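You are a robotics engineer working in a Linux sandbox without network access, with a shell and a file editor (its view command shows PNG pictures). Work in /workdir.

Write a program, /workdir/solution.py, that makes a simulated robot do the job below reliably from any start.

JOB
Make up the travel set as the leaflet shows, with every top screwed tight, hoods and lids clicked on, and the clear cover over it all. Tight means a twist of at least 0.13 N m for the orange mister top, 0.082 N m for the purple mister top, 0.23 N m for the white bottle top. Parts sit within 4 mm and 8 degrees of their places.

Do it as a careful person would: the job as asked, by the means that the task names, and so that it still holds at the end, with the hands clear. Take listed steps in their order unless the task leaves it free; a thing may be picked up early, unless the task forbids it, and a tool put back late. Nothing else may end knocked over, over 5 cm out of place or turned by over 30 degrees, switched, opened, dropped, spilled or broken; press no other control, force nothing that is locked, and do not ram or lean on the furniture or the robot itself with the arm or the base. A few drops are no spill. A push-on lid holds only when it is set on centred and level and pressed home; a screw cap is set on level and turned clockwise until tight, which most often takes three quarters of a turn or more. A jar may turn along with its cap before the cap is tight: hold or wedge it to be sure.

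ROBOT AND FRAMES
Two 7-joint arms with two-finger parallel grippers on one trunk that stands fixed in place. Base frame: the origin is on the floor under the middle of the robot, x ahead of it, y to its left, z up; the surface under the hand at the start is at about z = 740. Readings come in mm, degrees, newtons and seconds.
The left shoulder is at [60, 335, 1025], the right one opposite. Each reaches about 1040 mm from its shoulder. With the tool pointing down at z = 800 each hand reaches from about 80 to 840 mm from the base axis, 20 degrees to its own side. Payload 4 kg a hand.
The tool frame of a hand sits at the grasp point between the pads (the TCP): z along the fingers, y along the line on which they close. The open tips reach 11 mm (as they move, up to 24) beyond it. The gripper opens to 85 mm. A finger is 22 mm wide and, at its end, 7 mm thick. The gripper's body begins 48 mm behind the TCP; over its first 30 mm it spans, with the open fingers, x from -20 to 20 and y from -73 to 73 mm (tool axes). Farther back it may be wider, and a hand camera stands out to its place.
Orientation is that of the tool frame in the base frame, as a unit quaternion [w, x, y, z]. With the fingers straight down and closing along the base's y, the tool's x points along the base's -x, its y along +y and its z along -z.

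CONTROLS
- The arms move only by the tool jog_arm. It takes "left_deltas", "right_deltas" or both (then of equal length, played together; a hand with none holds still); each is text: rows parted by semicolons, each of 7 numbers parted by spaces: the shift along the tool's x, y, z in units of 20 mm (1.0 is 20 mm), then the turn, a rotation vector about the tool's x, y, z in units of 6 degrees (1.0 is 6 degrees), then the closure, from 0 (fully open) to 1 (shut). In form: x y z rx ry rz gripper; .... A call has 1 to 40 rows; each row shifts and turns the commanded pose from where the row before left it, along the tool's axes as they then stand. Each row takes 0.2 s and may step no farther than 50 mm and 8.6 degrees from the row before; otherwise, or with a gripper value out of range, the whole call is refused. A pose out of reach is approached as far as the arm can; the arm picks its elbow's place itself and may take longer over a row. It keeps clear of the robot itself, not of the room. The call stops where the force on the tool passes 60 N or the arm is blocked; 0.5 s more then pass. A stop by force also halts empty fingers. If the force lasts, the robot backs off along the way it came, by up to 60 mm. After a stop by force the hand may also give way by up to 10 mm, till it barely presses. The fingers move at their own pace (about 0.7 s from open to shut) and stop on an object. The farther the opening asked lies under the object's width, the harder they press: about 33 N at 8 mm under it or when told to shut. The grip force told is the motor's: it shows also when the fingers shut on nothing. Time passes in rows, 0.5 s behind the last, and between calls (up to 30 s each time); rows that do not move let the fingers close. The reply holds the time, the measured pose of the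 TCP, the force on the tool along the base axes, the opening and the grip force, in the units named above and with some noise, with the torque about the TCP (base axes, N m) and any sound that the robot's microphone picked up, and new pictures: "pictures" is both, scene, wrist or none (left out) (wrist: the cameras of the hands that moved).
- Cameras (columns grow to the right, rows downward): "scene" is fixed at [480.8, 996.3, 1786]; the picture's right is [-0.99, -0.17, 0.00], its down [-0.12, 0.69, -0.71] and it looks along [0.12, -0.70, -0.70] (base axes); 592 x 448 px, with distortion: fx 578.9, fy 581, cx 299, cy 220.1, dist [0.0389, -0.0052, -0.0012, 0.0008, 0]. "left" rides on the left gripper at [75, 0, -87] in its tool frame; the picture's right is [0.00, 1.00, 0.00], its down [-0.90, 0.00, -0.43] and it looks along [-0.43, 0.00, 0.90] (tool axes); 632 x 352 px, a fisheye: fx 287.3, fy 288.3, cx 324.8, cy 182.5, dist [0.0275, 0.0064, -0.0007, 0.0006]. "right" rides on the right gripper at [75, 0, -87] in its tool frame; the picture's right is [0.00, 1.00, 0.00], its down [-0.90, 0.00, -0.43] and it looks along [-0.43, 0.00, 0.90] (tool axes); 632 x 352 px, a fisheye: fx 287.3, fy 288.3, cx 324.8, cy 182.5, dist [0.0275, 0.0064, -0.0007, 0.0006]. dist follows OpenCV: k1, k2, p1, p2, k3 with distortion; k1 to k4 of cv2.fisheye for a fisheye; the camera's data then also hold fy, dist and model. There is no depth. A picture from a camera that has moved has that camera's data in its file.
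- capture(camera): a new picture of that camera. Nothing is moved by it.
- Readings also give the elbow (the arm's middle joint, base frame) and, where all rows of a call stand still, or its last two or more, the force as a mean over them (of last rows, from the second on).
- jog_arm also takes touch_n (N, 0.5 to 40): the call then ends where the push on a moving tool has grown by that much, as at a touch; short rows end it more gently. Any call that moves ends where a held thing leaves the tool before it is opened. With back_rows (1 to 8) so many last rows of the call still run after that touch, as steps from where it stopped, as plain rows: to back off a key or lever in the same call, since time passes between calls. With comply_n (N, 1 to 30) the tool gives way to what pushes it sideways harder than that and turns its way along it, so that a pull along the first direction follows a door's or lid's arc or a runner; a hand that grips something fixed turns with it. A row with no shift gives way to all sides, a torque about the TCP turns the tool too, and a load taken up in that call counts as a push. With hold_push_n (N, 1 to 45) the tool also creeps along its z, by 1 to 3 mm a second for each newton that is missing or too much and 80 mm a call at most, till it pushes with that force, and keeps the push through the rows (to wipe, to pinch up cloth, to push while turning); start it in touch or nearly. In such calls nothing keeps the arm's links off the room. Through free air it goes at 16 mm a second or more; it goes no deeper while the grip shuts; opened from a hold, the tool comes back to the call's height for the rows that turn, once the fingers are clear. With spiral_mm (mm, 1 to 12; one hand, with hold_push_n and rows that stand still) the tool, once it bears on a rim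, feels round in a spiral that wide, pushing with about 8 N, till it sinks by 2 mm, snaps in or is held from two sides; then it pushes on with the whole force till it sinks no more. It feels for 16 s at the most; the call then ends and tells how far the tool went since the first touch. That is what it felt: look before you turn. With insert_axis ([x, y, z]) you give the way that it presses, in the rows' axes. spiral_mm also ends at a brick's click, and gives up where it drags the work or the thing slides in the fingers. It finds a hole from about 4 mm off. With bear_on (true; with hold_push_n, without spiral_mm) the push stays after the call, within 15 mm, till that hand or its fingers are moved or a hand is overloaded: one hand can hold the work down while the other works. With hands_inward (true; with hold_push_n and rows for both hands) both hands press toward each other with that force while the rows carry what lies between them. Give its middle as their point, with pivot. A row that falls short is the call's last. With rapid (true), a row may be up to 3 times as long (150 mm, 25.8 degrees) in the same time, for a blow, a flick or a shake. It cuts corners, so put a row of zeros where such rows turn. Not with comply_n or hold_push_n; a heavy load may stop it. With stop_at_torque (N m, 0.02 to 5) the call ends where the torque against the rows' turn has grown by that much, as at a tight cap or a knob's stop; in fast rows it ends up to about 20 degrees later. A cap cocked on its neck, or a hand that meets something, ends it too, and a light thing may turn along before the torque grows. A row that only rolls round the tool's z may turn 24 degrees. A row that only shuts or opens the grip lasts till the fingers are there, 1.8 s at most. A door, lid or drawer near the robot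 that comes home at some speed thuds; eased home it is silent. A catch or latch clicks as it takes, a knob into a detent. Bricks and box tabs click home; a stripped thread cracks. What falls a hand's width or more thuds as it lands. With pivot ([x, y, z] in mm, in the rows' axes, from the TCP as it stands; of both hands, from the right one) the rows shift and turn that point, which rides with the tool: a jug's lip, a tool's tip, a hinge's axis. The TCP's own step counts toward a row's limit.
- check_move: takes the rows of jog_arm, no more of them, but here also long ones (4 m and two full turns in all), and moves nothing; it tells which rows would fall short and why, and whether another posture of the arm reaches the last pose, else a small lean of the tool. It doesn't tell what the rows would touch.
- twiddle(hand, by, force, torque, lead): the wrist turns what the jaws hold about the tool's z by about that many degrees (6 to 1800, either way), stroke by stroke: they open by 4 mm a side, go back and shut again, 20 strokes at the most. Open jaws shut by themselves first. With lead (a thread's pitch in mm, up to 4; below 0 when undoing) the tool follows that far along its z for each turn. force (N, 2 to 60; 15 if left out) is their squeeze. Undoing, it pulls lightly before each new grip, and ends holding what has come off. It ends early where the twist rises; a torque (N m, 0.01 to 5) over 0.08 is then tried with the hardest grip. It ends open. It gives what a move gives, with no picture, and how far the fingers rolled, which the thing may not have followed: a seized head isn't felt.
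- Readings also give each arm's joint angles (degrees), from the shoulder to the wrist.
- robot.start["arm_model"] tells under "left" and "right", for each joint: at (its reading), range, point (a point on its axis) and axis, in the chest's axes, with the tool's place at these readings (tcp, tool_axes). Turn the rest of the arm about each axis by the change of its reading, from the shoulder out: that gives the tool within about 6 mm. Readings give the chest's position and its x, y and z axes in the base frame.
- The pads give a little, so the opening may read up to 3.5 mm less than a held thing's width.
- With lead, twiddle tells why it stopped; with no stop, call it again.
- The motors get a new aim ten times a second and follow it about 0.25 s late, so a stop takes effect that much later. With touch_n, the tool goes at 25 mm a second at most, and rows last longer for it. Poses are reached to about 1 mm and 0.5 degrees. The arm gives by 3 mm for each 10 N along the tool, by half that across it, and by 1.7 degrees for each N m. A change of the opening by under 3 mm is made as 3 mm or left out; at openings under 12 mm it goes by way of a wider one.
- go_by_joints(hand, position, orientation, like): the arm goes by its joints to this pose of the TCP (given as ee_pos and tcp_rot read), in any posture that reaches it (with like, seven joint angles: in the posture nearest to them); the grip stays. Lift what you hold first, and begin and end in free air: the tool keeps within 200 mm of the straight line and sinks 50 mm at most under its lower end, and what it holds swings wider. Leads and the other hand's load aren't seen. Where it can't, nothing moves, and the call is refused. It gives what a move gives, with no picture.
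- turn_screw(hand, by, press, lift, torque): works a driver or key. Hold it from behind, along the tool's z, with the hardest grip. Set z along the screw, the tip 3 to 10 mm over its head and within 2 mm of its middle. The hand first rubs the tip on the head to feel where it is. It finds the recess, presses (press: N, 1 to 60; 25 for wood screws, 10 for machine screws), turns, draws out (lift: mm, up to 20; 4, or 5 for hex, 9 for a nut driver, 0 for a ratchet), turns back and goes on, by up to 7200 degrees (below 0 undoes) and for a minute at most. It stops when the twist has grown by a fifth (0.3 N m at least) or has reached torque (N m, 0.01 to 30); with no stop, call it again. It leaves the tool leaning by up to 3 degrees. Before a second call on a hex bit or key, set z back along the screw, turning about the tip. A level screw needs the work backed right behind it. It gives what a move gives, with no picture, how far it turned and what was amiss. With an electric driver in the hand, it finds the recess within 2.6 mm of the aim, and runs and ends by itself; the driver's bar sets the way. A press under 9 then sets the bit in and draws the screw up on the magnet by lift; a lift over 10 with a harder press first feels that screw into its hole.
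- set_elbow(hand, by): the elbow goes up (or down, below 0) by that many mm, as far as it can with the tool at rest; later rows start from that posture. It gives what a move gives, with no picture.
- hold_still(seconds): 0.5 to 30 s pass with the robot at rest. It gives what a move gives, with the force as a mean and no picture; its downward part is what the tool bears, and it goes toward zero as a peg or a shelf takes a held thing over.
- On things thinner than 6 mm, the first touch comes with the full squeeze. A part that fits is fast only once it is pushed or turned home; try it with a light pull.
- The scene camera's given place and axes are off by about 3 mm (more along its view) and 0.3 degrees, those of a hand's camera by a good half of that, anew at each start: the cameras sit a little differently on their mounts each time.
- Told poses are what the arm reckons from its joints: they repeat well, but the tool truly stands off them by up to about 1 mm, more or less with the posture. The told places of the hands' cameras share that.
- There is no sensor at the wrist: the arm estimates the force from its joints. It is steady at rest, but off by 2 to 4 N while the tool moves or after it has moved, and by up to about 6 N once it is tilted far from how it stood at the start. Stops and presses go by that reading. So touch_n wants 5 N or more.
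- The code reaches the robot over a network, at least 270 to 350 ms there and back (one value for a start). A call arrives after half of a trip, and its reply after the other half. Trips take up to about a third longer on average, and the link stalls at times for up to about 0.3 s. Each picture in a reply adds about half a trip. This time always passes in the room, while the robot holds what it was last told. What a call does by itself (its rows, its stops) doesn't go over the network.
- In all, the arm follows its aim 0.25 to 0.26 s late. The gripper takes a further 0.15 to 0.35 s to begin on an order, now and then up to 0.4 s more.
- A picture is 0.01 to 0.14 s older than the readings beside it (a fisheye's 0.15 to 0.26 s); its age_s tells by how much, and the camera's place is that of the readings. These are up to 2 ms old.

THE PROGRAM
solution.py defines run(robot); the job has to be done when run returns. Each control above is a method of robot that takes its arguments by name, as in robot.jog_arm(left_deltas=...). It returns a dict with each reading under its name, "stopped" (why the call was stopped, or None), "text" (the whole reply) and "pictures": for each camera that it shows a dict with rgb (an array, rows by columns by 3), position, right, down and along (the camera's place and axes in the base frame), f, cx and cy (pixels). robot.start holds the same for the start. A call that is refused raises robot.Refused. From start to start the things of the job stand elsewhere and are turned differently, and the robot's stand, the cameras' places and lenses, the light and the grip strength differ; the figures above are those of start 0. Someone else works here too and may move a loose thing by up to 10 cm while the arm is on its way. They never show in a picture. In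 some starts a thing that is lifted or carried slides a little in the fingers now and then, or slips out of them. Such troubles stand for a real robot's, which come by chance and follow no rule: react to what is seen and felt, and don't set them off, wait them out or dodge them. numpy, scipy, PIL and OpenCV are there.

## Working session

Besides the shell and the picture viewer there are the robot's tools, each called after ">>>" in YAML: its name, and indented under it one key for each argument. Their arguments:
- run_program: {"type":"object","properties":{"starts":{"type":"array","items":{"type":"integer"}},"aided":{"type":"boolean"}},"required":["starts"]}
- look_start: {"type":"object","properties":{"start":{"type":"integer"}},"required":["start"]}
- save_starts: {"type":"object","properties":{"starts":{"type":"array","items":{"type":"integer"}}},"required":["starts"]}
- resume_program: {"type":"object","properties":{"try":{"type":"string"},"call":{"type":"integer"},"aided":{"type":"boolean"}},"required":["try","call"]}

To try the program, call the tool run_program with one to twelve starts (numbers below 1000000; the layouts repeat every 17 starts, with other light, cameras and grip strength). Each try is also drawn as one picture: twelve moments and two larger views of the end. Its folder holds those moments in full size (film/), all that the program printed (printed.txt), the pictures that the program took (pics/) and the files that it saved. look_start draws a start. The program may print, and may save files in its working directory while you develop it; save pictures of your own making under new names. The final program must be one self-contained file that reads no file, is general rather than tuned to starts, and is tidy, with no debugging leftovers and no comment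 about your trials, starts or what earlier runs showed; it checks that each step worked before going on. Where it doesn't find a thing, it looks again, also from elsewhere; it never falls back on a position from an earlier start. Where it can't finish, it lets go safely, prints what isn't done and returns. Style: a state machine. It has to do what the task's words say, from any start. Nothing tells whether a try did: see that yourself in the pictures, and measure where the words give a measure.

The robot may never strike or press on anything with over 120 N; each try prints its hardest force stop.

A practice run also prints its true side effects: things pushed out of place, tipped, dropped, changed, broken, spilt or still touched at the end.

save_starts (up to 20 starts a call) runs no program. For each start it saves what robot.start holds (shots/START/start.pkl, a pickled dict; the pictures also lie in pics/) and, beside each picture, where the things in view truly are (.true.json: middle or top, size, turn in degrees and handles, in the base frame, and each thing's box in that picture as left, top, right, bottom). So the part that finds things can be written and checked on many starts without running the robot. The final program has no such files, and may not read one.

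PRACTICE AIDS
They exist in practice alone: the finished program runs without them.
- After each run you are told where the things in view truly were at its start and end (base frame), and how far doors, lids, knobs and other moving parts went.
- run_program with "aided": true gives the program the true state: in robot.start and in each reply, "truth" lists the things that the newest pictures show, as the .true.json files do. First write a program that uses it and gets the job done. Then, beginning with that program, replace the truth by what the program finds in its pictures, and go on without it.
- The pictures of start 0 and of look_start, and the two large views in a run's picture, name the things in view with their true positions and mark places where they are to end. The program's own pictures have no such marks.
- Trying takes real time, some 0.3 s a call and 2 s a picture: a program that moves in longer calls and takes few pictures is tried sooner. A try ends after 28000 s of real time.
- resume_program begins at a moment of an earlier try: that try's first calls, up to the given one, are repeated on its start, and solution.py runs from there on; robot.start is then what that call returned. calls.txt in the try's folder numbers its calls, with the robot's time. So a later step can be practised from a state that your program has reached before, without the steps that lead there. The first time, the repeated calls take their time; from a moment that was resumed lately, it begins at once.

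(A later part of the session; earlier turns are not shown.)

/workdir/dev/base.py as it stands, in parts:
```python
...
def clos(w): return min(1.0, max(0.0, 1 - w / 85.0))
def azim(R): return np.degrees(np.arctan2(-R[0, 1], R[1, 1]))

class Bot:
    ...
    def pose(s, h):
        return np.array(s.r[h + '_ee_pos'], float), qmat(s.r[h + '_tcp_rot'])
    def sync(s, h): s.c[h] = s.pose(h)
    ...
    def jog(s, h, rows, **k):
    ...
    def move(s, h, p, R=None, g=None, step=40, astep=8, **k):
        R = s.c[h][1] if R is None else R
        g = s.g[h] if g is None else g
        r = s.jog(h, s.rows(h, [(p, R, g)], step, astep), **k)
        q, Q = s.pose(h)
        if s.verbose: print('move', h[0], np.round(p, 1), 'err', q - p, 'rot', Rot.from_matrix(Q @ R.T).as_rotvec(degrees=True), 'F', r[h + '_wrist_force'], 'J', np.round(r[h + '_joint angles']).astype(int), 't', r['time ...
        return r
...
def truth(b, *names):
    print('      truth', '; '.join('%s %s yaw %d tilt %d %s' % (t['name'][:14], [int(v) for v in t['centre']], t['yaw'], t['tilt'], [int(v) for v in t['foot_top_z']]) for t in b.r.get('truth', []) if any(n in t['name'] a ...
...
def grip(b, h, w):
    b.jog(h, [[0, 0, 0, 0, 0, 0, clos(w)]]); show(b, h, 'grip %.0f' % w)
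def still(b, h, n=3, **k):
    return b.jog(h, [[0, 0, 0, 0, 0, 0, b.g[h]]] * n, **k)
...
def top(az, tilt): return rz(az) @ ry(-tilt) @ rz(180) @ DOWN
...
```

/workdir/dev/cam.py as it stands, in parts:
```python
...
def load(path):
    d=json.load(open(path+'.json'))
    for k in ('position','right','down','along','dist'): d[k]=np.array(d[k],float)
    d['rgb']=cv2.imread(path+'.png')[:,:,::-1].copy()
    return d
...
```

View /workdir/v/a.png

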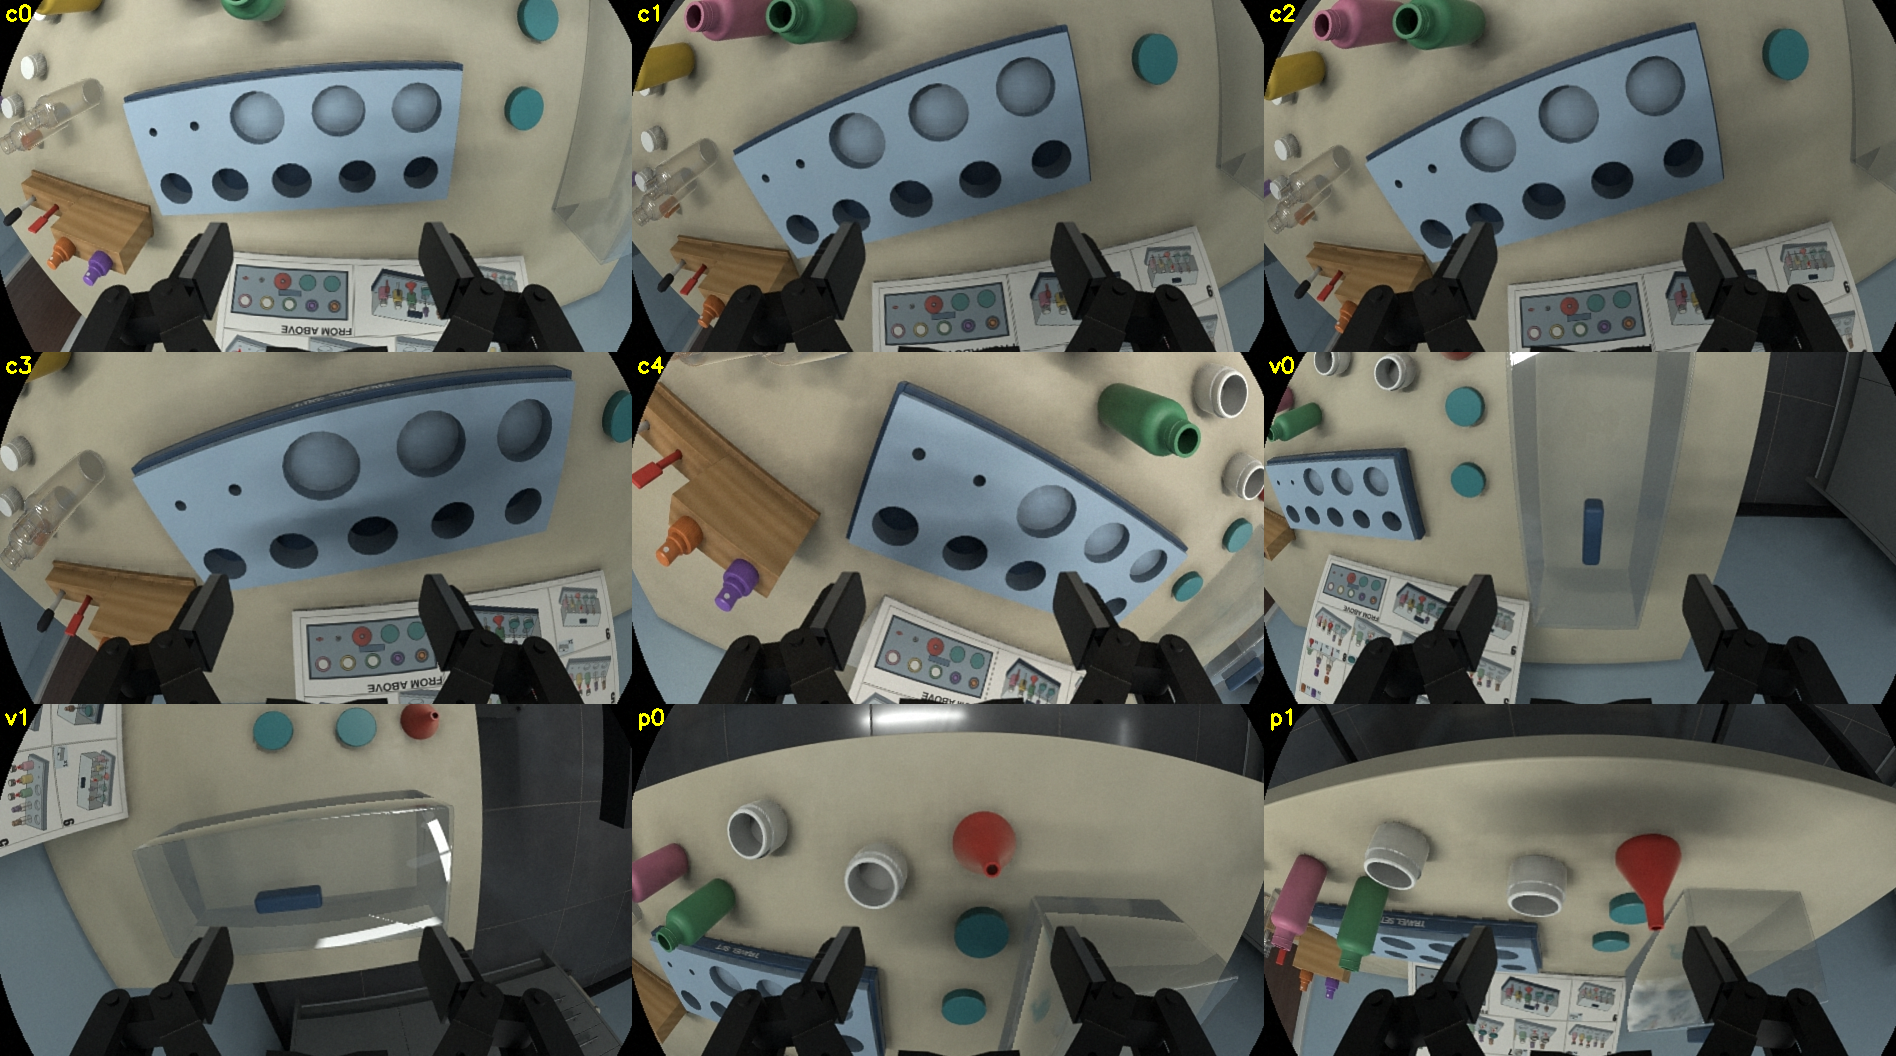

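View /workdir/v/b.png

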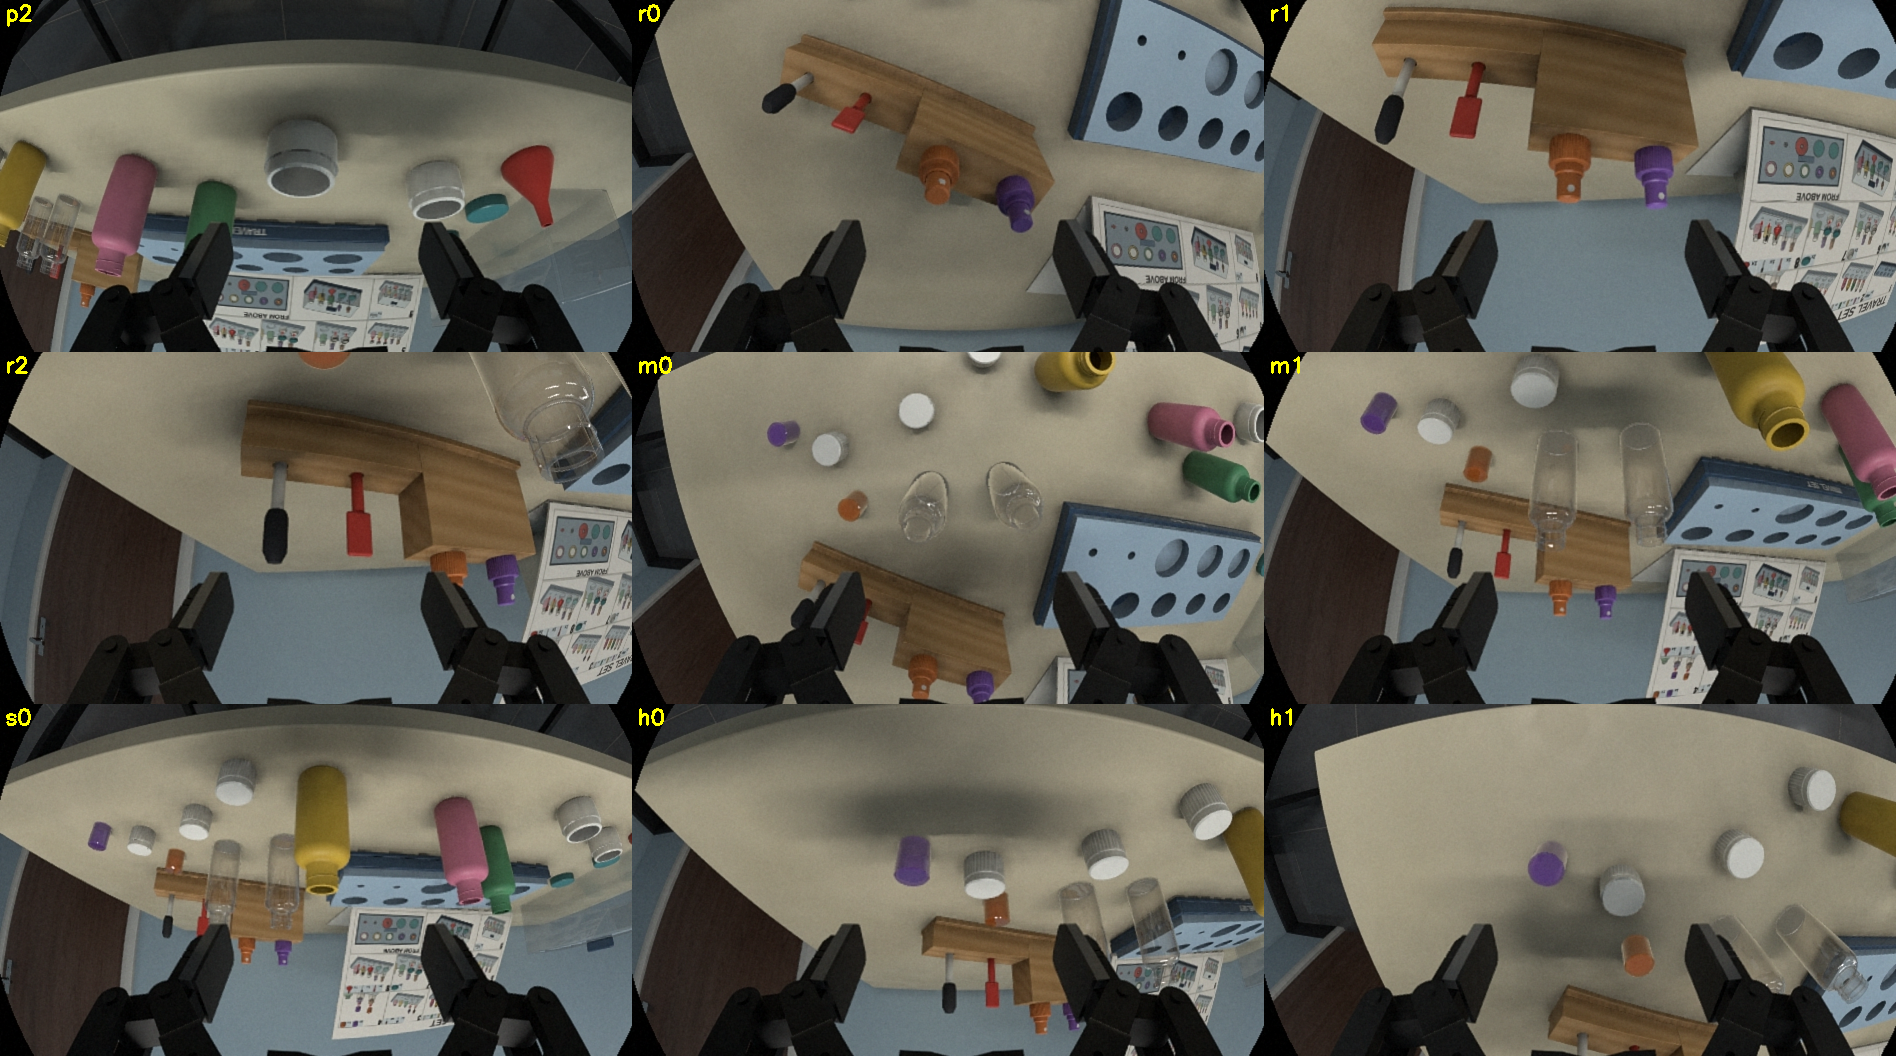

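```bash
cd /workdir; cat > dev/e10.py <<'E'
def run(robot):
    b = Bot(robot); h = 'right'
    b.g['left'] = clos(28); b.g['right'] = clos(40)
    grip(b, h, 19)
    def rep(tag):
        r = b.r
        print(tag, 'az %.1f' % azim(b.pose(h)[1]), 'z', r['right_ee_pos'], 'R F', r['right_wrist_force'], 'M', r['right_moment'], ' L F', r['left_wrist_force'], 'M', r['left_moment'], r['right_opening'], r['right_grip_force'],
              [t['yaw'] for t in r['truth'] if 'yellow' in t['name']], [l[:150] for l in r['text'].split('\n') if not l.startswith(('left_', 'right_', 'chest', 'time_s', 'left joints', 'right joints'))] or '')
    still(b, h); rep('start')
    for i in range(20):
        a = 12
        b.jog(h, [[0, 0, 3 * a / 360 / 20, 0, 0, a / 6, b.g[h]]] + [[0, 0, 0, 0, 0, 0, b.g[h]]] * 3)
        rep('%3d' % ((i + 1) * a))
E
cat dev/base.py dev/e10.py > solution.py
```

```text
(no output)
```

>>> resume_program:
  try: "011_start9"
  call: 105
  aided: true

```text
start 9: the program ran to its end; ended at 201 s after 22 calls; force stops 0; side effects: kit bottle0 cap is still touched; kit bottle1 is still touched; picture: runs/012_start9/film.png
truly, at the start (base frame, mm): travel case middle [668.0, 26.0, 755.0], turned -91.0 degrees; mister bottle middle [646.0, -170.0, 785.0], turned -99.0 degrees; mister bottle middle [616.0, -245.0, 785.0], turned -86.0 degrees; green squeeze bottle middle [558.0, 48.0, 783.0], turned -82.0 degrees; yellow squeeze bottle middle [532.0, -99.0, 783.0], turned -85.0 degrees; pink squeeze bottle middle [559.0, -31.0, 783.0], turned -91.0 degrees; cream pot middle [550.0, 185.0, 755.0], turned -72.0 degrees; cream pot middle [539.0, 109.0, 755.0], turned -99.0 degrees; travel funnel middle [565.0, 286.0, 767.0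], turned -87.0 degrees; dropper middle [764.0, -387.0, 788.0], turned -80.0 degrees; cream spatula middle [756.0, -337.0, 785.0], turned -80.0 degrees; case cover middle [777.0, 405.0, 806.0], turned 8.0 degrees; orange mister top middle [745.0, -273.0, 803.0], turned -80.0 degrees; orange mister hood middle [661.0, -281.0, 752.0], turned -84.0 degrees; purple mister top middle [735.0, -219.0, 803.0], turned -80.0 degrees; purple mister hood middle [645.0, -357.0, 752.0], turned -89.0 degrees
truly, at the end (base frame, mm): travel case middle [669.0, 27.0, 755.0], turned -91.0 degrees; mister bottle middle [646.0, -170.0, 785.0], turned -99.0 degrees; mister bottle middle [616.0, -245.0, 785.0], turned -86.0 degrees; green squeeze bottle middle [700.0, 27.0, 791.0], turned -82.0 degrees; yellow squeeze bottle middle [699.0, -33.0, 791.0], turned -117.0 degrees; pink squeeze bottle middle [698.0, -93.0, 791.0], turned -92.0 degrees; cream pot middle [550.0, 185.0, 755.0], turned -72.0 degrees; cream pot middle [539.0, 109.0, 755.0], turned -99.0 degrees; travel funnel middle [565.0, 286.0, 767.0], turned -87.0 degrees; dropper middle [764.0, -387.0, 788.0], turned -80.0 degrees; cream spatula middle [756.0, -337.0, 785.0], turned -80.0 degrees; case cover middle [777.0, 405.0, 806.0], turned 8.0 degrees; orange mister top middle [745.0, -273.0, 803.0], turned -80.0 degrees; orange mister hood middle [661.0, -281.0, 752.0], turned -84.0 degrees; purple mister top middle [735.0, -219.0, 803.0], turned -80.0 degrees; purple mister hood middle [645.0, -357.0, 752.0], turned -89.0 degrees
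 az 91.9 z [700.0, -32.1, 849.4] R F [-0.1, 1.0, 0.0] M [0.11, -0.22, 0.07]  L F [2.1, -1.3, -3.8] M [0.14, -0.56, -0.27] 26.9 36.5 [-103.0] 
120 az 79.9 z [699.9, -32.4, 849.4] R F [-0.5, 1.9, -0.4] M [0.09, -0.21, 0.05]  L F [1.4, -1.2, -3.2] M [0.18, -0.55, -0.28] 26.9 36.3 [-103.0] 
132 az 68.2 z [699.8, -32.3, 848.9] R F [-1.0, 1.6, -1.9] M [-0.01, -0.25, 0.06]  L F [1.2, -1.2, -3.2] M [0.14, -0.55, -0.3] 26.9 35.8 [-103.0] 
144 az 56.5 z [699.7, -32.5, 849.0] R F [-0.4, 1.4, -0.5] M [0.08, -0.38, 0.27]  L F [2.1, -1.3, -2.8] M [0.18, -0.48, -0.35] 26.9 36.6 [-103.0] 
156 az 44.9 z [700.0, -32.5, 848.6] R F [-0.5, 1.3, -1.3] M [0.06, -0.01, 0.47]  L F [2.5, -0.8, -3.7] M [0.21, -0.56, -0.61] 26.9 36.5 [-104.0] 
168 az 33.4 z [699.9, -32.6, 848.6] R F [-1.8, 0.9, -1.4] M [-0.1, -0.2, 0.64]  L F [3.7, -0.1, -3.9] M [0.21, -0.4, -0.94] 26.9 35.8 [-115.0] 
180 az 21.3 z [700.6, -32.6, 848.8] R F [-1.6, 2.4, -0.9] M [-0.07, -0.51, 0.68]  L F [3.2, -1.0, -3.3] M [0.21, -0.32, -1.04] 26.9 35.5 [-116.0] 
192 az 16.3 z [700.3, -32.5, 848.9] R F [-0.9, 0.0, -1.0] M [0.23, -0.1, 0.74]  L F [3.7, -1.1, -3.4] M [0.22, -0.33, -1.11] 26.9 36.3 [-117.0] ['right hand out of reach, approached as far as the arm can: row 1 (row 1: joint 7 at its end (1 is at the shoulder); short by 0.0 mm and 7.0 degrees)']
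204 az 15.7 z [699.3, -32.7, 849.0] R F [0.6, 0.2, -1.5] M [0.11, -0.08, 0.71]  L F [1.1, 0.1, -4.0] M [0.18, -0.48, -1.14] 26.9 35.7 [-117.0] ['right hand out of reach, approached as far as the arm can: row 1 (row 1: joint 7 at its end (1 is at the shoulder); short by 1.0 mm and 11.0 degrees)']
216 az 15.2 z [699.4, -33.1, 849.2] R F [0.6, 0.6, -1.4] M [0.13, 0.0, 0.76]  L F [1.5, -0.6, -4.1] M [0.24, -0.47, -1.1] 26.9 35.3 [-117.0] ['right hand out of reach, approached as far as the arm can: row 1 (row 1: joint 7 at its end (1 is at the shoulder); short by 1.0 mm and 12.0 degrees)']
228 az 14.6 z [698.9, -33.5, 849.1] R F [1.5, 1.8, 1.3] M [0.04, -0.14, 0.77]  L F [0.3, -0.8, -3.9] M [0.24, -0.48, -1.12] 26.9 35.1 [-117.0] ['right hand out of reach, approached as far as the arm can: row 1 (row 1: joint 7 at its end (1 is at the shoulder); short by 1.0 mm and 12.0 degrees)']
240 az 14.4 z [698.5, -33.7, 849.1] R F [1.5, 2.6, 1.8] M [0.12, -0.05, 0.75]  L F [0.6, -1.2, -3.8] M [0.31, -0.45, -1.12] 26.9 35.0 [-117.0] ['right hand out of reach, approached as far as the arm can: row 1 (row 1: joint 7 at its end (1 is at the shoulder); short by 1.0 mm and 12.0 degrees)']
```

```bash
cd /workdir; head -12 runs/012_start9/printed.txt | cut -c1-220; tail -3 runs/012_start9/calls.txt; python3 - <<'E'
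import pickle
s=pickle.load(open('shots/3/start.pkl','rb'))
print(s.keys()); print(s['text'][:1500]); print(s['arm_model'])
E
cat > dev/e10.py <<'E'
def run(robot):
    b = Bot(robot); h = 'right'
    b.g['left'] = clos(28); b.g['right'] = clos(19)
    def rep(tag):
        r = b.r
        print(tag, 'az %.1f' % azim(b.pose(h)[1]), r['right_ee_pos'], 'R', r['right_wrist_force'], r['right_moment'][2], ' L', r['left_wrist_force'], r['left_moment'][2], r['right_opening'],
              [t['yaw'] for t in r['truth'] if 'yellow' in t['name']], [l[:150] for l in r['text'].split('\n') if not l.startswith(('left_', 'right_', 'chest', 'time_s', 'left joints', 'right joints'))] or '')
    grip(b, h, 40); still(b, h); rep('open'); b.sync(h)
    b.move(h, [700, -32.6, 849], top(0, 0)); still(b, h); rep('back')
    grip(b, h, 19)
    still(b, h); rep('start')
    for i in range(10):
        a = 10
        b.jog(h, [[0, 0, 3 * a / 360 / 20, 0, 0, a / 6, b.g[h]]] + [[0, 0, 0, 0, 0, 0, b.g[h]]] * 3)
        rep('%3d' % ((i + 1) * a))
E
cat dev/base.py dev/e10.py > solution.py
```

```text
grip 19 170.0 [700.1, -32.6, 850.4] az -160.0 F [1.5, 2.0, 0.5] M [0.03, -0.03, 0.27] open 26.9 36.4 
start az -160.1 z [700.1, -32.7, 850.3] R F [1.4, 2.1, 0.3] M [0.03, -0.04, 0.25]  L F [2.4, -1.7, -3.5] M [0.04, -0.5, -0.19] 26.9 36.1 [-103.0] 
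 12 az -172.0 z [700.3, -32.5, 850.2] R F [-0.7, 3.2, 0.0] M [-0.13, -0.31, 0.04]  L F [3.0, -1.4, -3.9] M [0.0, -0.59, -0.22] 26.9 35.9 [-103.0] 
 24 az 176.2 z [700.4, -32.5, 850.3] R F [-0.3, 2.7, -0.8] M [0.11, -0.12, 0.04]  L F [2.0, -1.7, -3.6] M [0.04, -0.5, -0.2] 26.9 35.9 [-103.0] 
 36 az 164.3 z [700.3, -32.4, 850.0] R F [-0.5, 1.8, -1.2] M [0.14, -0.25, 0.16]  L F [2.7, -1.1, -3.5] M [0.1, -0.47, -0.25] 26.9 36.1 [-103.0] 
 48 az 152.1 z [700.2, -32.4, 849.9] R F [-0.6, 2.4, -1.0] M [0.19, -0.37, 0.09]  L F [2.9, -2.6, -3.1] M [0.15, -0.46, -0.11] 26.9 35.9 [-103.0] 
 60 az 140.1 z [700.2, -32.8, 849.9] R F [0.1, 3.2, -1.1] M [0.03, -0.07, 0.1]  L F [3.0, -2.8, -3.2] M [0.19, -0.47, -0.13] 26.9 35.6 [-103.0] 
 72 az 127.9 z [699.8, -32.5, 849.8] R F [-1.9, 3.1, -0.3] M [0.05, -0.45, 0.13]  L F [2.7, -2.6, -3.1] M [0.19, -0.48, -0.11] 26.9 36.0 [-103.0] 
 84 az 116.1 z [699.7, -32.5, 849.7] R F [0.0, 2.8, -0.4] M [-0.04, -0.16, 0.11]  L F [2.2, -2.2, -3.1] M [0.19, -0.54, -0.18] 26.9 35.8 [-103.0] 
 96 az 104.2 z [700.1, -32.2, 849.5] R F [-2.1, 2.5, 0.2] M [-0.06, -0.48, -0.05]  L F [2.9, -1.5, -3.7] M [0.17, -0.52, -0.25] 26.9 36.1 [-103.0] 
108 az 91.9 z [700.0, -32.1, 849.4] R F [-0.1, 1.0, 0.0] M [0.11, -0.22, 0.07]  L F [2.1, -1.3, -3.8] M [0.14, -0.56, -0.27] 26.9 36.5 [-103.0] 
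120 az 79.9 z [699.9, -32.4, 849.4] R F [-0.5, 1.9, -0.4] M [0.09, -0.21, 0.05]  L F [1.4, -1.2, -3.2] M [0.18, -0.55, -0.28] 26.9 36.3 [-103.0] 
125 199.0 s jog_arm
126 200.0 s jog_arm
127 201.1 s jog_arm
dict_keys(['stopped', 'text', 'time_s', 'left_ee_pos', 'left_tcp_rot', 'left_wrist_force', 'left_moment', 'left_opening', 'left_grip_force', 'left_joint angles', 'left_elbow', 'right_ee_pos', 'right_tcp_rot', 'right_wrist_force', 'right_moment', 'right_opening', 'right_grip_force', 'right_joint angles', 'right_elbow', 'chest position', 'chest axes', 'pictures', 'arm_model'])
time_s: 0.0
left_ee_pos: [511.6, 183.0, 1017.3]
left_tcp_rot: [0.0, 0.0, 1.0, 0.0]
left_wrist_force: [0.0, 0.0, 0.0]
left_moment: [0.0, 0.0, 0.0]
left_opening: 85.2
left_grip_force: 0.0
left_joint angles: [-5.8, 29.0, -38.8, 80.0, 18.2, 77.2, 146.6]
left_elbow: [259.1, 357.2, 1394.9]
right_ee_pos: [488.1, -240.4, 1009.8]
right_tcp_rot: [0.0, 0.001, 1.0, 0.0]
right_wrist_force: [0.0, 0.0, 0.0]
right_moment: [0.0, 0.0, 0.0]
right_opening: 85.2
right_grip_force: 0.1
right_joint angles: [-25.7, 30.8, -59.7, 88.2, 26.9, 76.6, 143.1]
right_elbow: [246.0, -429.0, 1389.1]
chest position: [0.0, -0.0, 1024.8]
chest axes: [[1.0, 0.0004, 0.0], [-0.0004, 1.0, 0.0], [0.0, 0.0, 1.0]]
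{'left': {'at': [-5.84, 29.05, -38.8, 80.05, 18.17, 77.2, 146.56], 'range': [[-175.0, 175.0], [-126.0, 126.0], [-175.0, 175.0], [2.0, 145.0], [-175.0, 175.0], [-117.0, 117.0], [-175.0, 175.0]], 'point': [[60.0, 330.0, -128.4], [59.5, 335.3, 0.0], [160.4, 352.1, 183.9], [259.1, 357.2, 369.8], [425.7, 239.9, 325.5], [511.9, 182.9, 302.0], [511.8, 182.7, 134.6]], 'axis': [[0.0, 0.0, -1.0], [-0.1018, 0.9948, 0.0], [0.483, 0.0494, 0.8742], [0.4656, 0.8311, -0.3042], [0.8139, -0.5371, -0.2216], [0.5507, 0.8347, -0.0002], [-0.0001, -0.0001, -1.0]], 'slides': [False, False, False, False, False, False, False], 'tcp': [511.7, 182.7, -7.5], 'tool_axes': [[-1.0, -0.0004, 0.0001], [-0.0004, 1.0, -0.0001], [-0.0001, -0.0001, -1.0]]}, 'right': {'at': [-25.73, 30.75, -59.67, 88.19, 26.95, 76.62, 143.13], 'range': [[-175.0, 175.0], [-126.0, 126.0], [-175.0, 175.0], [2.0, 145.0], [-175.0, 175.0], [-117.0, 117.0], [-175.0, 175.0]], 'point': [[60.0, -330.0, -128.4], [57.7, -334.8, 0.0], [151.8, -387.3, 180.8], [245.9, -429.0, 364.4], [405.5, -302.8, 319.1], [488.0, -241.0, 294.6], [487.9, -240.8, 127.2]], 'axis': [[0.0, 0.0, 1.0], [0.4341, 0.9009, 0.0], [-0.4607, 0.222, -0.8594], [-0.449, 0.7769, 0.4414], [-0.7798, -0.5819, 0.2309], [-0.5979, 0.8015, 0.0005], [-0.0001, -0.0007, 1.0]], 'slides': [False, False, False, False, False, False, False], 'tcp': [488.0, -240.7, -14.9], 'tool_axes': [[-1.0, 0.0025, -0.0001], [0.0025, 1.0, 0.0007], [0.0001, 0.0007, -1.0]]}}
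```

>>> resume_program:
  try: "012_start9"
  call: 122
  aided: true

```text
start 9: the program ran to its end; ended at 224 s after 16 calls; force stops 0; side effects: kit bottle0 cap is still touched; kit bottle1 is still touched; picture: runs/013_start9/film.png
truly, at the start (base frame, mm): travel case middle [668.0, 26.0, 755.0], turned -91.0 degrees; mister bottle middle [646.0, -170.0, 785.0], turned -99.0 degrees; mister bottle middle [616.0, -245.0, 785.0], turned -86.0 degrees; green squeeze bottle middle [558.0, 48.0, 783.0], turned -82.0 degrees; yellow squeeze bottle middle [532.0, -99.0, 783.0], turned -85.0 degrees; pink squeeze bottle middle [559.0, -31.0, 783.0], turned -91.0 degrees; cream pot middle [550.0, 185.0, 755.0], turned -72.0 degrees; cream pot middle [539.0, 109.0, 755.0], turned -99.0 degrees; travel funnel middle [565.0, 286.0, 767.0], turned -87.0 degrees; dropper middle [764.0, -387.0, 788.0], turned -80.0 degrees; cream spatula middle [756.0, -337.0, 785.0], turned -80.0 degrees; case cover middle [777.0, 405.0, 806.0], turned 8.0 degrees; orange mister top middle [745.0, -273.0, 803.0], turned -80.0 degrees; orange mister hood middle [661.0, -281.0, 752.0], turned -84.0 degrees; purple mister top middle [735.0, -219.0, 803.0], turned -80.0 degrees; purple mister hood middle [645.0, -357.0, 752.0], turned -89.0 degrees
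truly, at the end (base frame, mm): travel case middle [669.0, 29.0, 755.0], turned -91.0 degrees; mister bottle middle [646.0, -170.0, 785.0], turned -99.0 degrees; mister bottle middle [616.0, -245.0, 785.0], turned -86.0 degrees; green squeeze bottle middle [701.0, 29.0, 791.0], turned -82.0 degrees; yellow squeeze bottle middle [699.0, -32.0, 791.0], turned -119.0 degrees; pink squeeze bottle middle [699.0, -92.0, 791.0], turned -92.0 degrees; cream pot middle [550.0, 185.0, 755.0], turned -72.0 degrees; cream pot middle [539.0, 109.0, 755.0], turned -99.0 degrees; travel funnel middle [565.0, 286.0, 767.0], turned -87.0 degrees; dropper middle [764.0, -387.0, 788.0], turned -80.0 degrees; cream spatula middle [756.0, -337.0, 785.0], turned -80.0 degrees; case cover middle [777.0, 405.0, 806.0], turned 8.0 degrees; orange mister top middle [745.0, -273.0, 803.0], turned -80.0 degrees; orange mister hood middle [661.0, -281.0, 752.0], turned -84.0 degrees; purple mister top middle [735.0, -219.0, 803.0], turned -80.0 degrees; purple mister hood middle [645.0, -357.0, 752.0], turned -89.0 degrees
grip 40 196.6 [700.3, -33.1, 848.4] az 19.8 F [-0.8, -1.1, -1.5] M [0.17, -0.12, -0.07] open 39.6 0.1 
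open az 19.8 [700.3, -32.8, 848.4] R [-0.8, -1.0, -1.6] -0.07  L [3.7, 0.8, -4.0] -0.36 39.6 [-115.0] 
move r [700.  -32.6 849. ] err [ 0.   0.  -0.3] rot [-0.46 -0.23  0.11] F [-0.4, -0.2, -0.3] J [ 33  71  45  26 -41  90 -15] t 203.0 
back az 180.0 [699.9, -32.5, 848.7] R [-0.7, -0.2, -0.2] 0.02  L [3.9, 0.8, -3.9] -0.36 39.6 [-115.0] 
grip 19 206.5 [699.7, -32.4, 848.8] az -179.5 F [-0.1, 1.2, -1.5] M [0.21, -0.14, 0.11] open 26.9 35.9 
start az -179.5 [699.7, -32.4, 848.8] R [-0.2, 1.9, -1.5] 0.12  L [2.5, -1.3, -3.8] -0.39 26.9 [-115.0] 
 10 az 171.7 [699.7, -32.7, 848.7] R [-2.8, 1.5, 0.0] 0.83  L [4.1, 0.5, -2.8] -1.23 26.4 [-116.0] 
 20 az 161.7 [700.5, -32.6, 848.9] R [-0.2, -0.2, -1.0] 0.71  L [2.7, 1.3, -3.5] -1.16 26.9 [-119.0] 
 30 az 151.4 [701.9, -33.4, 848.8] R [1.1, -2.3, -0.4] 0.71  L [0.3, 3.0, -2.5] -1.06 26.9 [-119.0] 
 40 az 141.8 [700.3, -33.3, 849.0] R [1.3, -1.6, 1.2] 0.83  L [1.2, 2.5, -2.7] -1.16 26.9 [-119.0] 
 50 az 131.5 [701.0, -33.7, 849.1] R [1.6, -3.0, 1.7] 0.8  L [0.7, 4.2, -3.0] -1.13 26.9 [-119.0] 
 60 az 121.4 [699.9, -33.0, 849.0] R [-0.6, -1.9, 1.8] 0.59  L [2.2, 3.0, -2.8] -1.07 26.9 [-119.0] 
 70 az 111.8 [699.5, -31.9, 849.0] R [-3.0, -2.6, 3.3] 0.98  L [3.5, 2.2, -1.8] -1.24 26.9 [-119.0] 
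 80 az 101.3 [700.2, -33.6, 848.8] R [-2.4, -2.8, 2.5] 0.66  L [3.8, 3.1, -2.3] -0.99 26.9 [-119.0] 
 90 az 91.8 [699.9, -33.5, 848.8] R [-2.6, -4.4, 2.5] 0.91  L [4.1, 3.1, -2.8] -1.07 26.9 [-119.0] 
100 az 81.2 [699.5, -32.3, 849.0] R [-0.9, -2.1, 3.1] 0.66  L [3.6, 2.7, -3.7] -1.02 26.9 [-119.0]
```

```bash
cd /workdir; cat > dev/e10.py <<'E'
def run(robot):
    b = Bot(robot); h = 'right'
    b.g['left'] = clos(28); b.g['right'] = clos(40)
    grip(b, h, 19)
    def yaw(): return [t['yaw'] for t in b.r['truth'] if 'yellow' in t['name']][0]
    a0 = azim(b.pose(h)[1]) - yaw()
    def rep(tag):
        r = b.r
        print(tag, 'rel %.1f' % ((a0 - (azim(b.pose(h)[1]) - yaw())) % 360), r['right_ee_pos'], 'R', r['right_wrist_force'][2], r['right_moment'][2], ' L', r['left_wrist_force'], r['left_moment'][2], yaw(), (r['stopped'] or '')[:50])
    def turn(a, **k):
        n = math.ceil(a / 20)
        b.jog(h, [[0, 0, 3 * a / n / 360 / 20, 0, 0, a / n / 6, b.g[h]]] * n + [[0, 0, 0, 0, 0, 0, b.g[h]]] * 2, **k)
    still(b, h); rep('start')
    turn(120); rep('120')
    for i in range(16):
        turn(3); rep('%3d' % ((i + 1) * 3 + 120))
E
cat dev/base.py dev/e10.py > solution.py
```

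```text
(no output)
```

>>> resume_program:
  try: "011_start9"
  call: 105
  aided: true

```text
start 9: the program ran to its end; ended at 197 s after 19 calls; force stops 0; side effects: kit bottle0 cap is still touched; kit bottle1 is still touched; picture: runs/014_start9/film.png
truly, at the start (base frame, mm): travel case middle [668.0, 26.0, 755.0], turned -91.0 degrees; mister bottle middle [646.0, -170.0, 785.0], turned -99.0 degrees; mister bottle middle [616.0, -245.0, 785.0], turned -86.0 degrees; green squeeze bottle middle [558.0, 48.0, 783.0], turned -82.0 degrees; yellow squeeze bottle middle [532.0, -99.0, 783.0], turned -85.0 degrees; pink squeeze bottle middle [559.0, -31.0, 783.0], turned -91.0 degrees; cream pot middle [550.0, 185.0, 755.0], turned -72.0 degrees; cream pot middle [539.0, 109.0, 755.0], turned -99.0 degrees; travel funnel middle [565.0, 286.0, 767.0], turned -87.0 degrees; dropper middle [764.0, -387.0, 788.0], turned -80.0 degrees; cream spatula middle [756.0, -337.0, 785.0], turned -80.0 degrees; case cover middle [777.0, 405.0, 806.0], turned 8.0 degrees; orange mister top middle [745.0, -273.0, 803.0], turned -80.0 degrees; orange mister hood middle [661.0, -281.0, 752.0], turned -84.0 degrees; purple mister top middle [735.0, -219.0, 803.0], turned -80.0 degrees; purple mister hood middle [645.0, -357.0, 752.0], turned -89.0 degrees
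truly, at the end (base frame, mm): travel case middle [668.0, 27.0, 755.0], turned -91.0 degrees; mister bottle middle [646.0, -170.0, 785.0], turned -99.0 degrees; mister bottle middle [616.0, -245.0, 785.0], turned -86.0 degrees; green squeeze bottle middle [700.0, 27.0, 791.0], turned -82.0 degrees; yellow squeeze bottle middle [700.0, -32.0, 791.0], turned -115.0 degrees; pink squeeze bottle middle [698.0, -93.0, 791.0], turned -92.0 degrees; cream pot middle [550.0, 185.0, 755.0], turned -72.0 degrees; cream pot middle [539.0, 109.0, 755.0], turned -99.0 degrees; travel funnel middle [565.0, 286.0, 767.0], turned -87.0 degrees; dropper middle [764.0, -387.0, 788.0], turned -80.0 degrees; cream spatula middle [756.0, -337.0, 785.0], turned -80.0 degrees; case cover middle [777.0, 405.0, 806.0], turned 8.0 degrees; orange mister top middle [745.0, -273.0, 803.0], turned -80.0 degrees; orange mister hood middle [661.0, -281.0, 752.0], turned -84.0 degrees; purple mister top middle [735.0, -219.0, 803.0], turned -80.0 degrees; purple mister hood middle [645.0, -357.0, 752.0], turned -89.0 degrees
grip 19 169.9 [700.0, -32.6, 850.5] az -160.0 F [1.4, 2.1, 0.1] M [0.03, -0.08, 0.26] open 26.9 36.3 
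start rel 0.1 [700.0, -32.7, 850.5] R 0.3 0.26  L [2.2, -1.5, -3.9] -0.18 -103.0 
120 rel 120.0 [700.1, -32.1, 849.4] R -1.3 0.08  L [2.1, -2.0, -3.6] -0.08 -103.0 
123 rel 122.8 [700.1, -32.0, 849.3] R -0.8 0.04  L [2.9, -1.5, -4.3] -0.19 -103.0 
126 rel 126.0 [700.0, -32.0, 849.3] R -1.2 0.16  L [2.1, -0.4, -3.2] -0.33 -103.0 
129 rel 129.0 [700.0, -31.9, 849.3] R -1.2 0.06  L [1.9, -0.8, -2.6] -0.31 -103.0 
132 rel 132.0 [699.9, -32.0, 849.3] R -0.4 0.32  L [1.7, -1.4, -2.8] -0.28 -103.0 
135 rel 134.6 [699.8, -32.0, 849.2] R -0.8 0.14  L [2.0, -1.3, -2.7] -0.34 -103.0 
138 rel 137.8 [700.1, -32.2, 849.2] R -0.8 0.1  L [3.3, -1.3, -3.1] -0.45 -103.0 
141 rel 140.9 [700.0, -32.1, 849.2] R 0.5 0.19  L [3.3, -1.5, -3.7] -0.36 -103.0 
144 rel 143.6 [699.9, -32.1, 849.2] R -0.8 0.19  L [1.8, -1.6, -4.0] -0.32 -103.0 
147 rel 146.7 [699.7, -32.1, 849.2] R -1.1 0.38  L [1.7, -1.2, -2.6] -0.36 -103.0 
150 rel 149.5 [699.8, -32.1, 849.2] R -2.1 0.37  L [1.9, -1.2, -2.5] -0.38 -103.0 
153 rel 152.9 [699.9, -32.4, 849.1] R -1.2 0.18  L [1.9, -2.0, -3.4] -0.39 -103.0 
156 rel 154.1 [699.8, -32.1, 849.0] R -0.4 0.37  L [2.5, -0.6, -4.0] -0.7 -104.0 
159 rel 154.9 [699.5, -33.1, 848.7] R -0.2 0.71  L [3.2, -1.0, -4.2] -0.85 -106.0 
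162 rel 155.0 [699.7, -32.3, 848.9] R -1.1 0.56  L [2.6, -0.8, -4.4] -0.79 -109.0 
165 rel 155.0 [699.9, -32.5, 848.9] R -0.7 0.56  L [2.4, -0.6, -4.5] -0.85 -112.0 
168 rel 154.9 [699.7, -32.3, 848.8] R -0.8 0.65  L [2.3, -0.4, -3.5] -0.96 -115.0
```

```bash
cd /workdir; cat > dev/e10.py <<'E'
def run(robot):
    b = Bot(robot); h = 'right'
    b.g['left'] = clos(28); b.g['right'] = clos(40)
    grip(b, 'left', 50)
    grip(b, h, 15)
    def yaw(): return [t['yaw'] for t in b.r['truth'] if 'yellow' in t['name']][0]
    a0 = azim(b.pose(h)[1]) - yaw()
    def rep(tag):
        r = b.r
        print(tag, 'rel %.1f' % ((a0 - (azim(b.pose(h)[1]) - yaw())) % 360), r['right_ee_pos'], 'R', r['right_wrist_force'], r['right_moment'], r['right_grip_force'], yaw(), (r['stopped'] or '')[:50])
    def turn(a, **k):
        n = math.ceil(abs(a) / 20)
        b.jog(h, [[0, 0, 0, 0, 0, a / n / 6, b.g[h]]] * n + [[0, 0, 0, 0, 0, 0, b.g[h]]] * 2, **k)
    still(b, h); rep('start')
    turn(100, hold_push_n=3); rep('100')
    turn(40, hold_push_n=3); rep('140')
    turn(30, hold_push_n=3); rep('170')
    for f in (10, 20, 30, 40):
        grip(b, h, 40); b.sync(h); b.move(h, [700, -32.6, 849], top(20, 0)); 
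        a1 = azim(b.pose(h)[1]); grip(b, h, 15)
        if f > 10: a0 = last + azim(b.pose(h)[1]) - yaw()
        else: a0 = rel0 + azim(b.pose(h)[1]) - yaw() if 0 else azim(b.pose(h)[1]) - yaw()
        still(b, h, 8, hold_push_n=f); rep('push %d' % f)
        for i in range(3):
            turn(30, hold_push_n=f); rep('  turn')
        last = ((a0 - (azim(b.pose(h)[1]) - yaw())) % 360)
        truth(b, 'travel case', 'yellow')
E
cat dev/base.py dev/e10.py > solution.py
```

```text
(no output)
```

>>> resume_program:
  try: "011_start9"
  call: 105
  aided: true

```text
start 9: the program ran to its end; ended at 243 s after 34 calls; force stops 0; side effects: kit bottle0 cap is still touched; kit bottle1 is still touched; picture: runs/015_start9/film.png
truly, at the start (base frame, mm): travel case middle [668.0, 26.0, 755.0], turned -91.0 degrees; mister bottle middle [646.0, -170.0, 785.0], turned -99.0 degrees; mister bottle middle [616.0, -245.0, 785.0], turned -86.0 degrees; green squeeze bottle middle [558.0, 48.0, 783.0], turned -82.0 degrees; yellow squeeze bottle middle [532.0, -99.0, 783.0], turned -85.0 degrees; pink squeeze bottle middle [559.0, -31.0, 783.0], turned -91.0 degrees; cream pot middle [550.0, 185.0, 755.0], turned -72.0 degrees; cream pot middle [539.0, 109.0, 755.0], turned -99.0 degrees; travel funnel middle [565.0, 286.0, 767.0], turned -87.0 degrees; dropper middle [764.0, -387.0, 788.0], turned -80.0 degrees; cream spatula middle [756.0, -337.0, 785.0], turned -80.0 degrees; case cover middle [777.0, 405.0, 806.0], turned 8.0 degrees; orange mister top middle [745.0, -273.0, 803.0], turned -80.0 degrees; orange mister hood middle [661.0, -281.0, 752.0], turned -84.0 degrees; purple mister top middle [735.0, -219.0, 803.0], turned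 -80.0 degrees; purple mister hood middle [645.0, -357.0, 752.0], turned -89.0 degrees
truly, at the end (base frame, mm): travel case middle [681.0, 29.0, 755.0], turned -94.0 degrees; mister bottle middle [646.0, -170.0, 785.0], turned -99.0 degrees; mister bottle middle [616.0, -245.0, 785.0], turned -86.0 degrees; green squeeze bottle middle [712.0, 27.0, 791.0], turned -83.0 degrees; yellow squeeze bottle middle [708.0, -32.0, 791.0], turned 27.0 degrees; pink squeeze bottle middle [703.0, -92.0, 791.0], turned -94.0 degrees; cream pot middle [550.0, 185.0, 755.0], turned -72.0 degrees; cream pot middle [539.0, 109.0, 755.0], turned -99.0 degrees; travel funnel middle [565.0, 286.0, 767.0], turned -87.0 degrees; dropper middle [764.0, -387.0, 788.0], turned -80.0 degrees; cream spatula middle [756.0, -337.0, 785.0], turned -80.0 degrees; case cover middle [777.0, 405.0, 806.0], turned 8.0 degrees; orange mister top middle [745.0, -273.0, 803.0], turned -80.0 degrees; orange mister hood middle [661.0, -281.0, 752.0], turned -84.0 degrees; purple mister top middle [735.0, -219.0, 803.0], turned -80.0 degrees; purple mister hood middle [645.0, -357.0, 752.0], turned -89.0 degrees
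.8] rot [ 0.46 -0.62  0.15] F [-1.0, 0.3, -0.2] J [ 22  69 -15  27  14  84  -8] t 201.8 
grip 15 203.2 [700.5, -31.8, 840.8] az -160.0 F [-0.7, -0.3, -0.6] M [0.18, -0.25, 0.09] open 26.9 37.1 
push 20 rel 8.8 [701.0, -31.7, 840.7] R [-7.5, -3.5, 20.0] [0.03, 0.08, 0.01] 36.9 136.0 
  turn rel 23.7 [701.3, -32.5, 840.6] R [-7.3, -5.7, 20.2] [-0.05, 0.18, 0.2] 36.8 121.0 
  turn rel 23.5 [701.1, -33.4, 840.5] R [-7.1, -5.7, 20.9] [-0.32, 0.15, 0.12] 36.7 91.0 
  turn rel 23.6 [700.0, -33.9, 840.5] R [-8.3, -4.5, 18.9] [-0.59, 0.15, 0.25] 37.0 61.0 
      truth travel case [669, 27, 755] yaw -91 tilt 0 [740, 770]; yellow squeeze [700, -32, 791] yaw 61 tilt 0 [748, 834]
grip 40 213.4 [700.6, -34.1, 840.1] az 110.2 F [-0.7, -0.9, -0.5] M [0.03, -0.25, -0.03] open 39.6 0.1 
   !! short by [ -0.3   2.6 -16.1] []
move r [700.  -32.6 849. ] err [ -0.3   2.6 -16.1] rot [ 0.79  0.14 -0.19] F [0.6, -1.0, -0.8] J [ 22  70 -12  27  11  84  -8] t 216.6 
grip 15 218.0 [700.4, -30.6, 832.9] az -160.3 F [-0.5, -2.1, -0.3] M [0.1, -0.28, 0.04] open 35.2 36.7 
push 30 rel 22.5 [702.8, -31.0, 829.8] R [-7.6, -6.9, 29.7] [-0.15, -0.01, 0.25] 36.7 96.0 
  turn rel 23.5 [703.3, -32.7, 826.5] R [-7.7, -8.9, 26.4] [-0.18, -0.05, 0.53] 36.3 67.0 
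  turn rel 24.0 [703.3, -34.1, 825.2] R [-7.4, -10.1, 29.2] [-0.35, 0.27, 0.38] 36.9 38.0 
  turn rel 21.4 [701.3, -34.4, 818.8] R [-12.1, -11.5, 25.7] [-0.1, -0.05, 0.34] 37.0 5.0 
      truth travel case [669, 28, 755] yaw -91 tilt 0 [740, 770]; yellow squeeze [700, -32, 791] yaw 5 tilt 0 [748, 834]
   !! short by [  1.5  -4.4 -14. ] []
grip 40 228.9 [701.2, -34.4, 818.9] az 110.0 F [-1.1, -0.9, -1.9] M [-0.03, -0.29, 0.08] open 40.0 0.0 
   !! short by [  5.8  -2.8 -26.3] []
move r [700.  -32.6 849. ] err [  5.8  -2.8 -26.3] rot [-0.28 -0.4   0.15] F [12.1, -2.8, -8.2] J [ 23  71 -10  26  10  84  -7] t 232.6 
grip 15 234.2 [706.6, -35.5, 823.7] az -160.3 F [13.7, -2.2, -3.1] M [-0.15, -0.26, 0.12] open 36.4 37.1 
push 40 rel 21.5 [708.0, -32.7, 816.1] R [-3.6, -11.8, 34.1] [0.25, -0.15, 0.2] 37.2 80.0 
  turn rel 39.9 [712.5, -35.4, 807.6] R [0.2, -0.5, 0.3] [-0.14, -0.1, 0.07] 36.7 80.0 stopped in row 2 (left hand): the held thing left 
  turn rel 39.8 [716.0, -39.2, 807.4] R [-9.4, -11.4, 36.2] [-0.63, 0.48, 0.4] 36.9 50.0 
  turn rel 46.5 [716.2, -44.4, 796.2] R [-10.8, -14.9, 36.5] [-0.51, 0.93, 0.56] 36.6 27.0 
      truth travel case [681, 29, 755] yaw -94 tilt 0 [740, 770]; yellow squeeze [708, -32, 791] yaw 27 tilt 0 [748, 834]
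```

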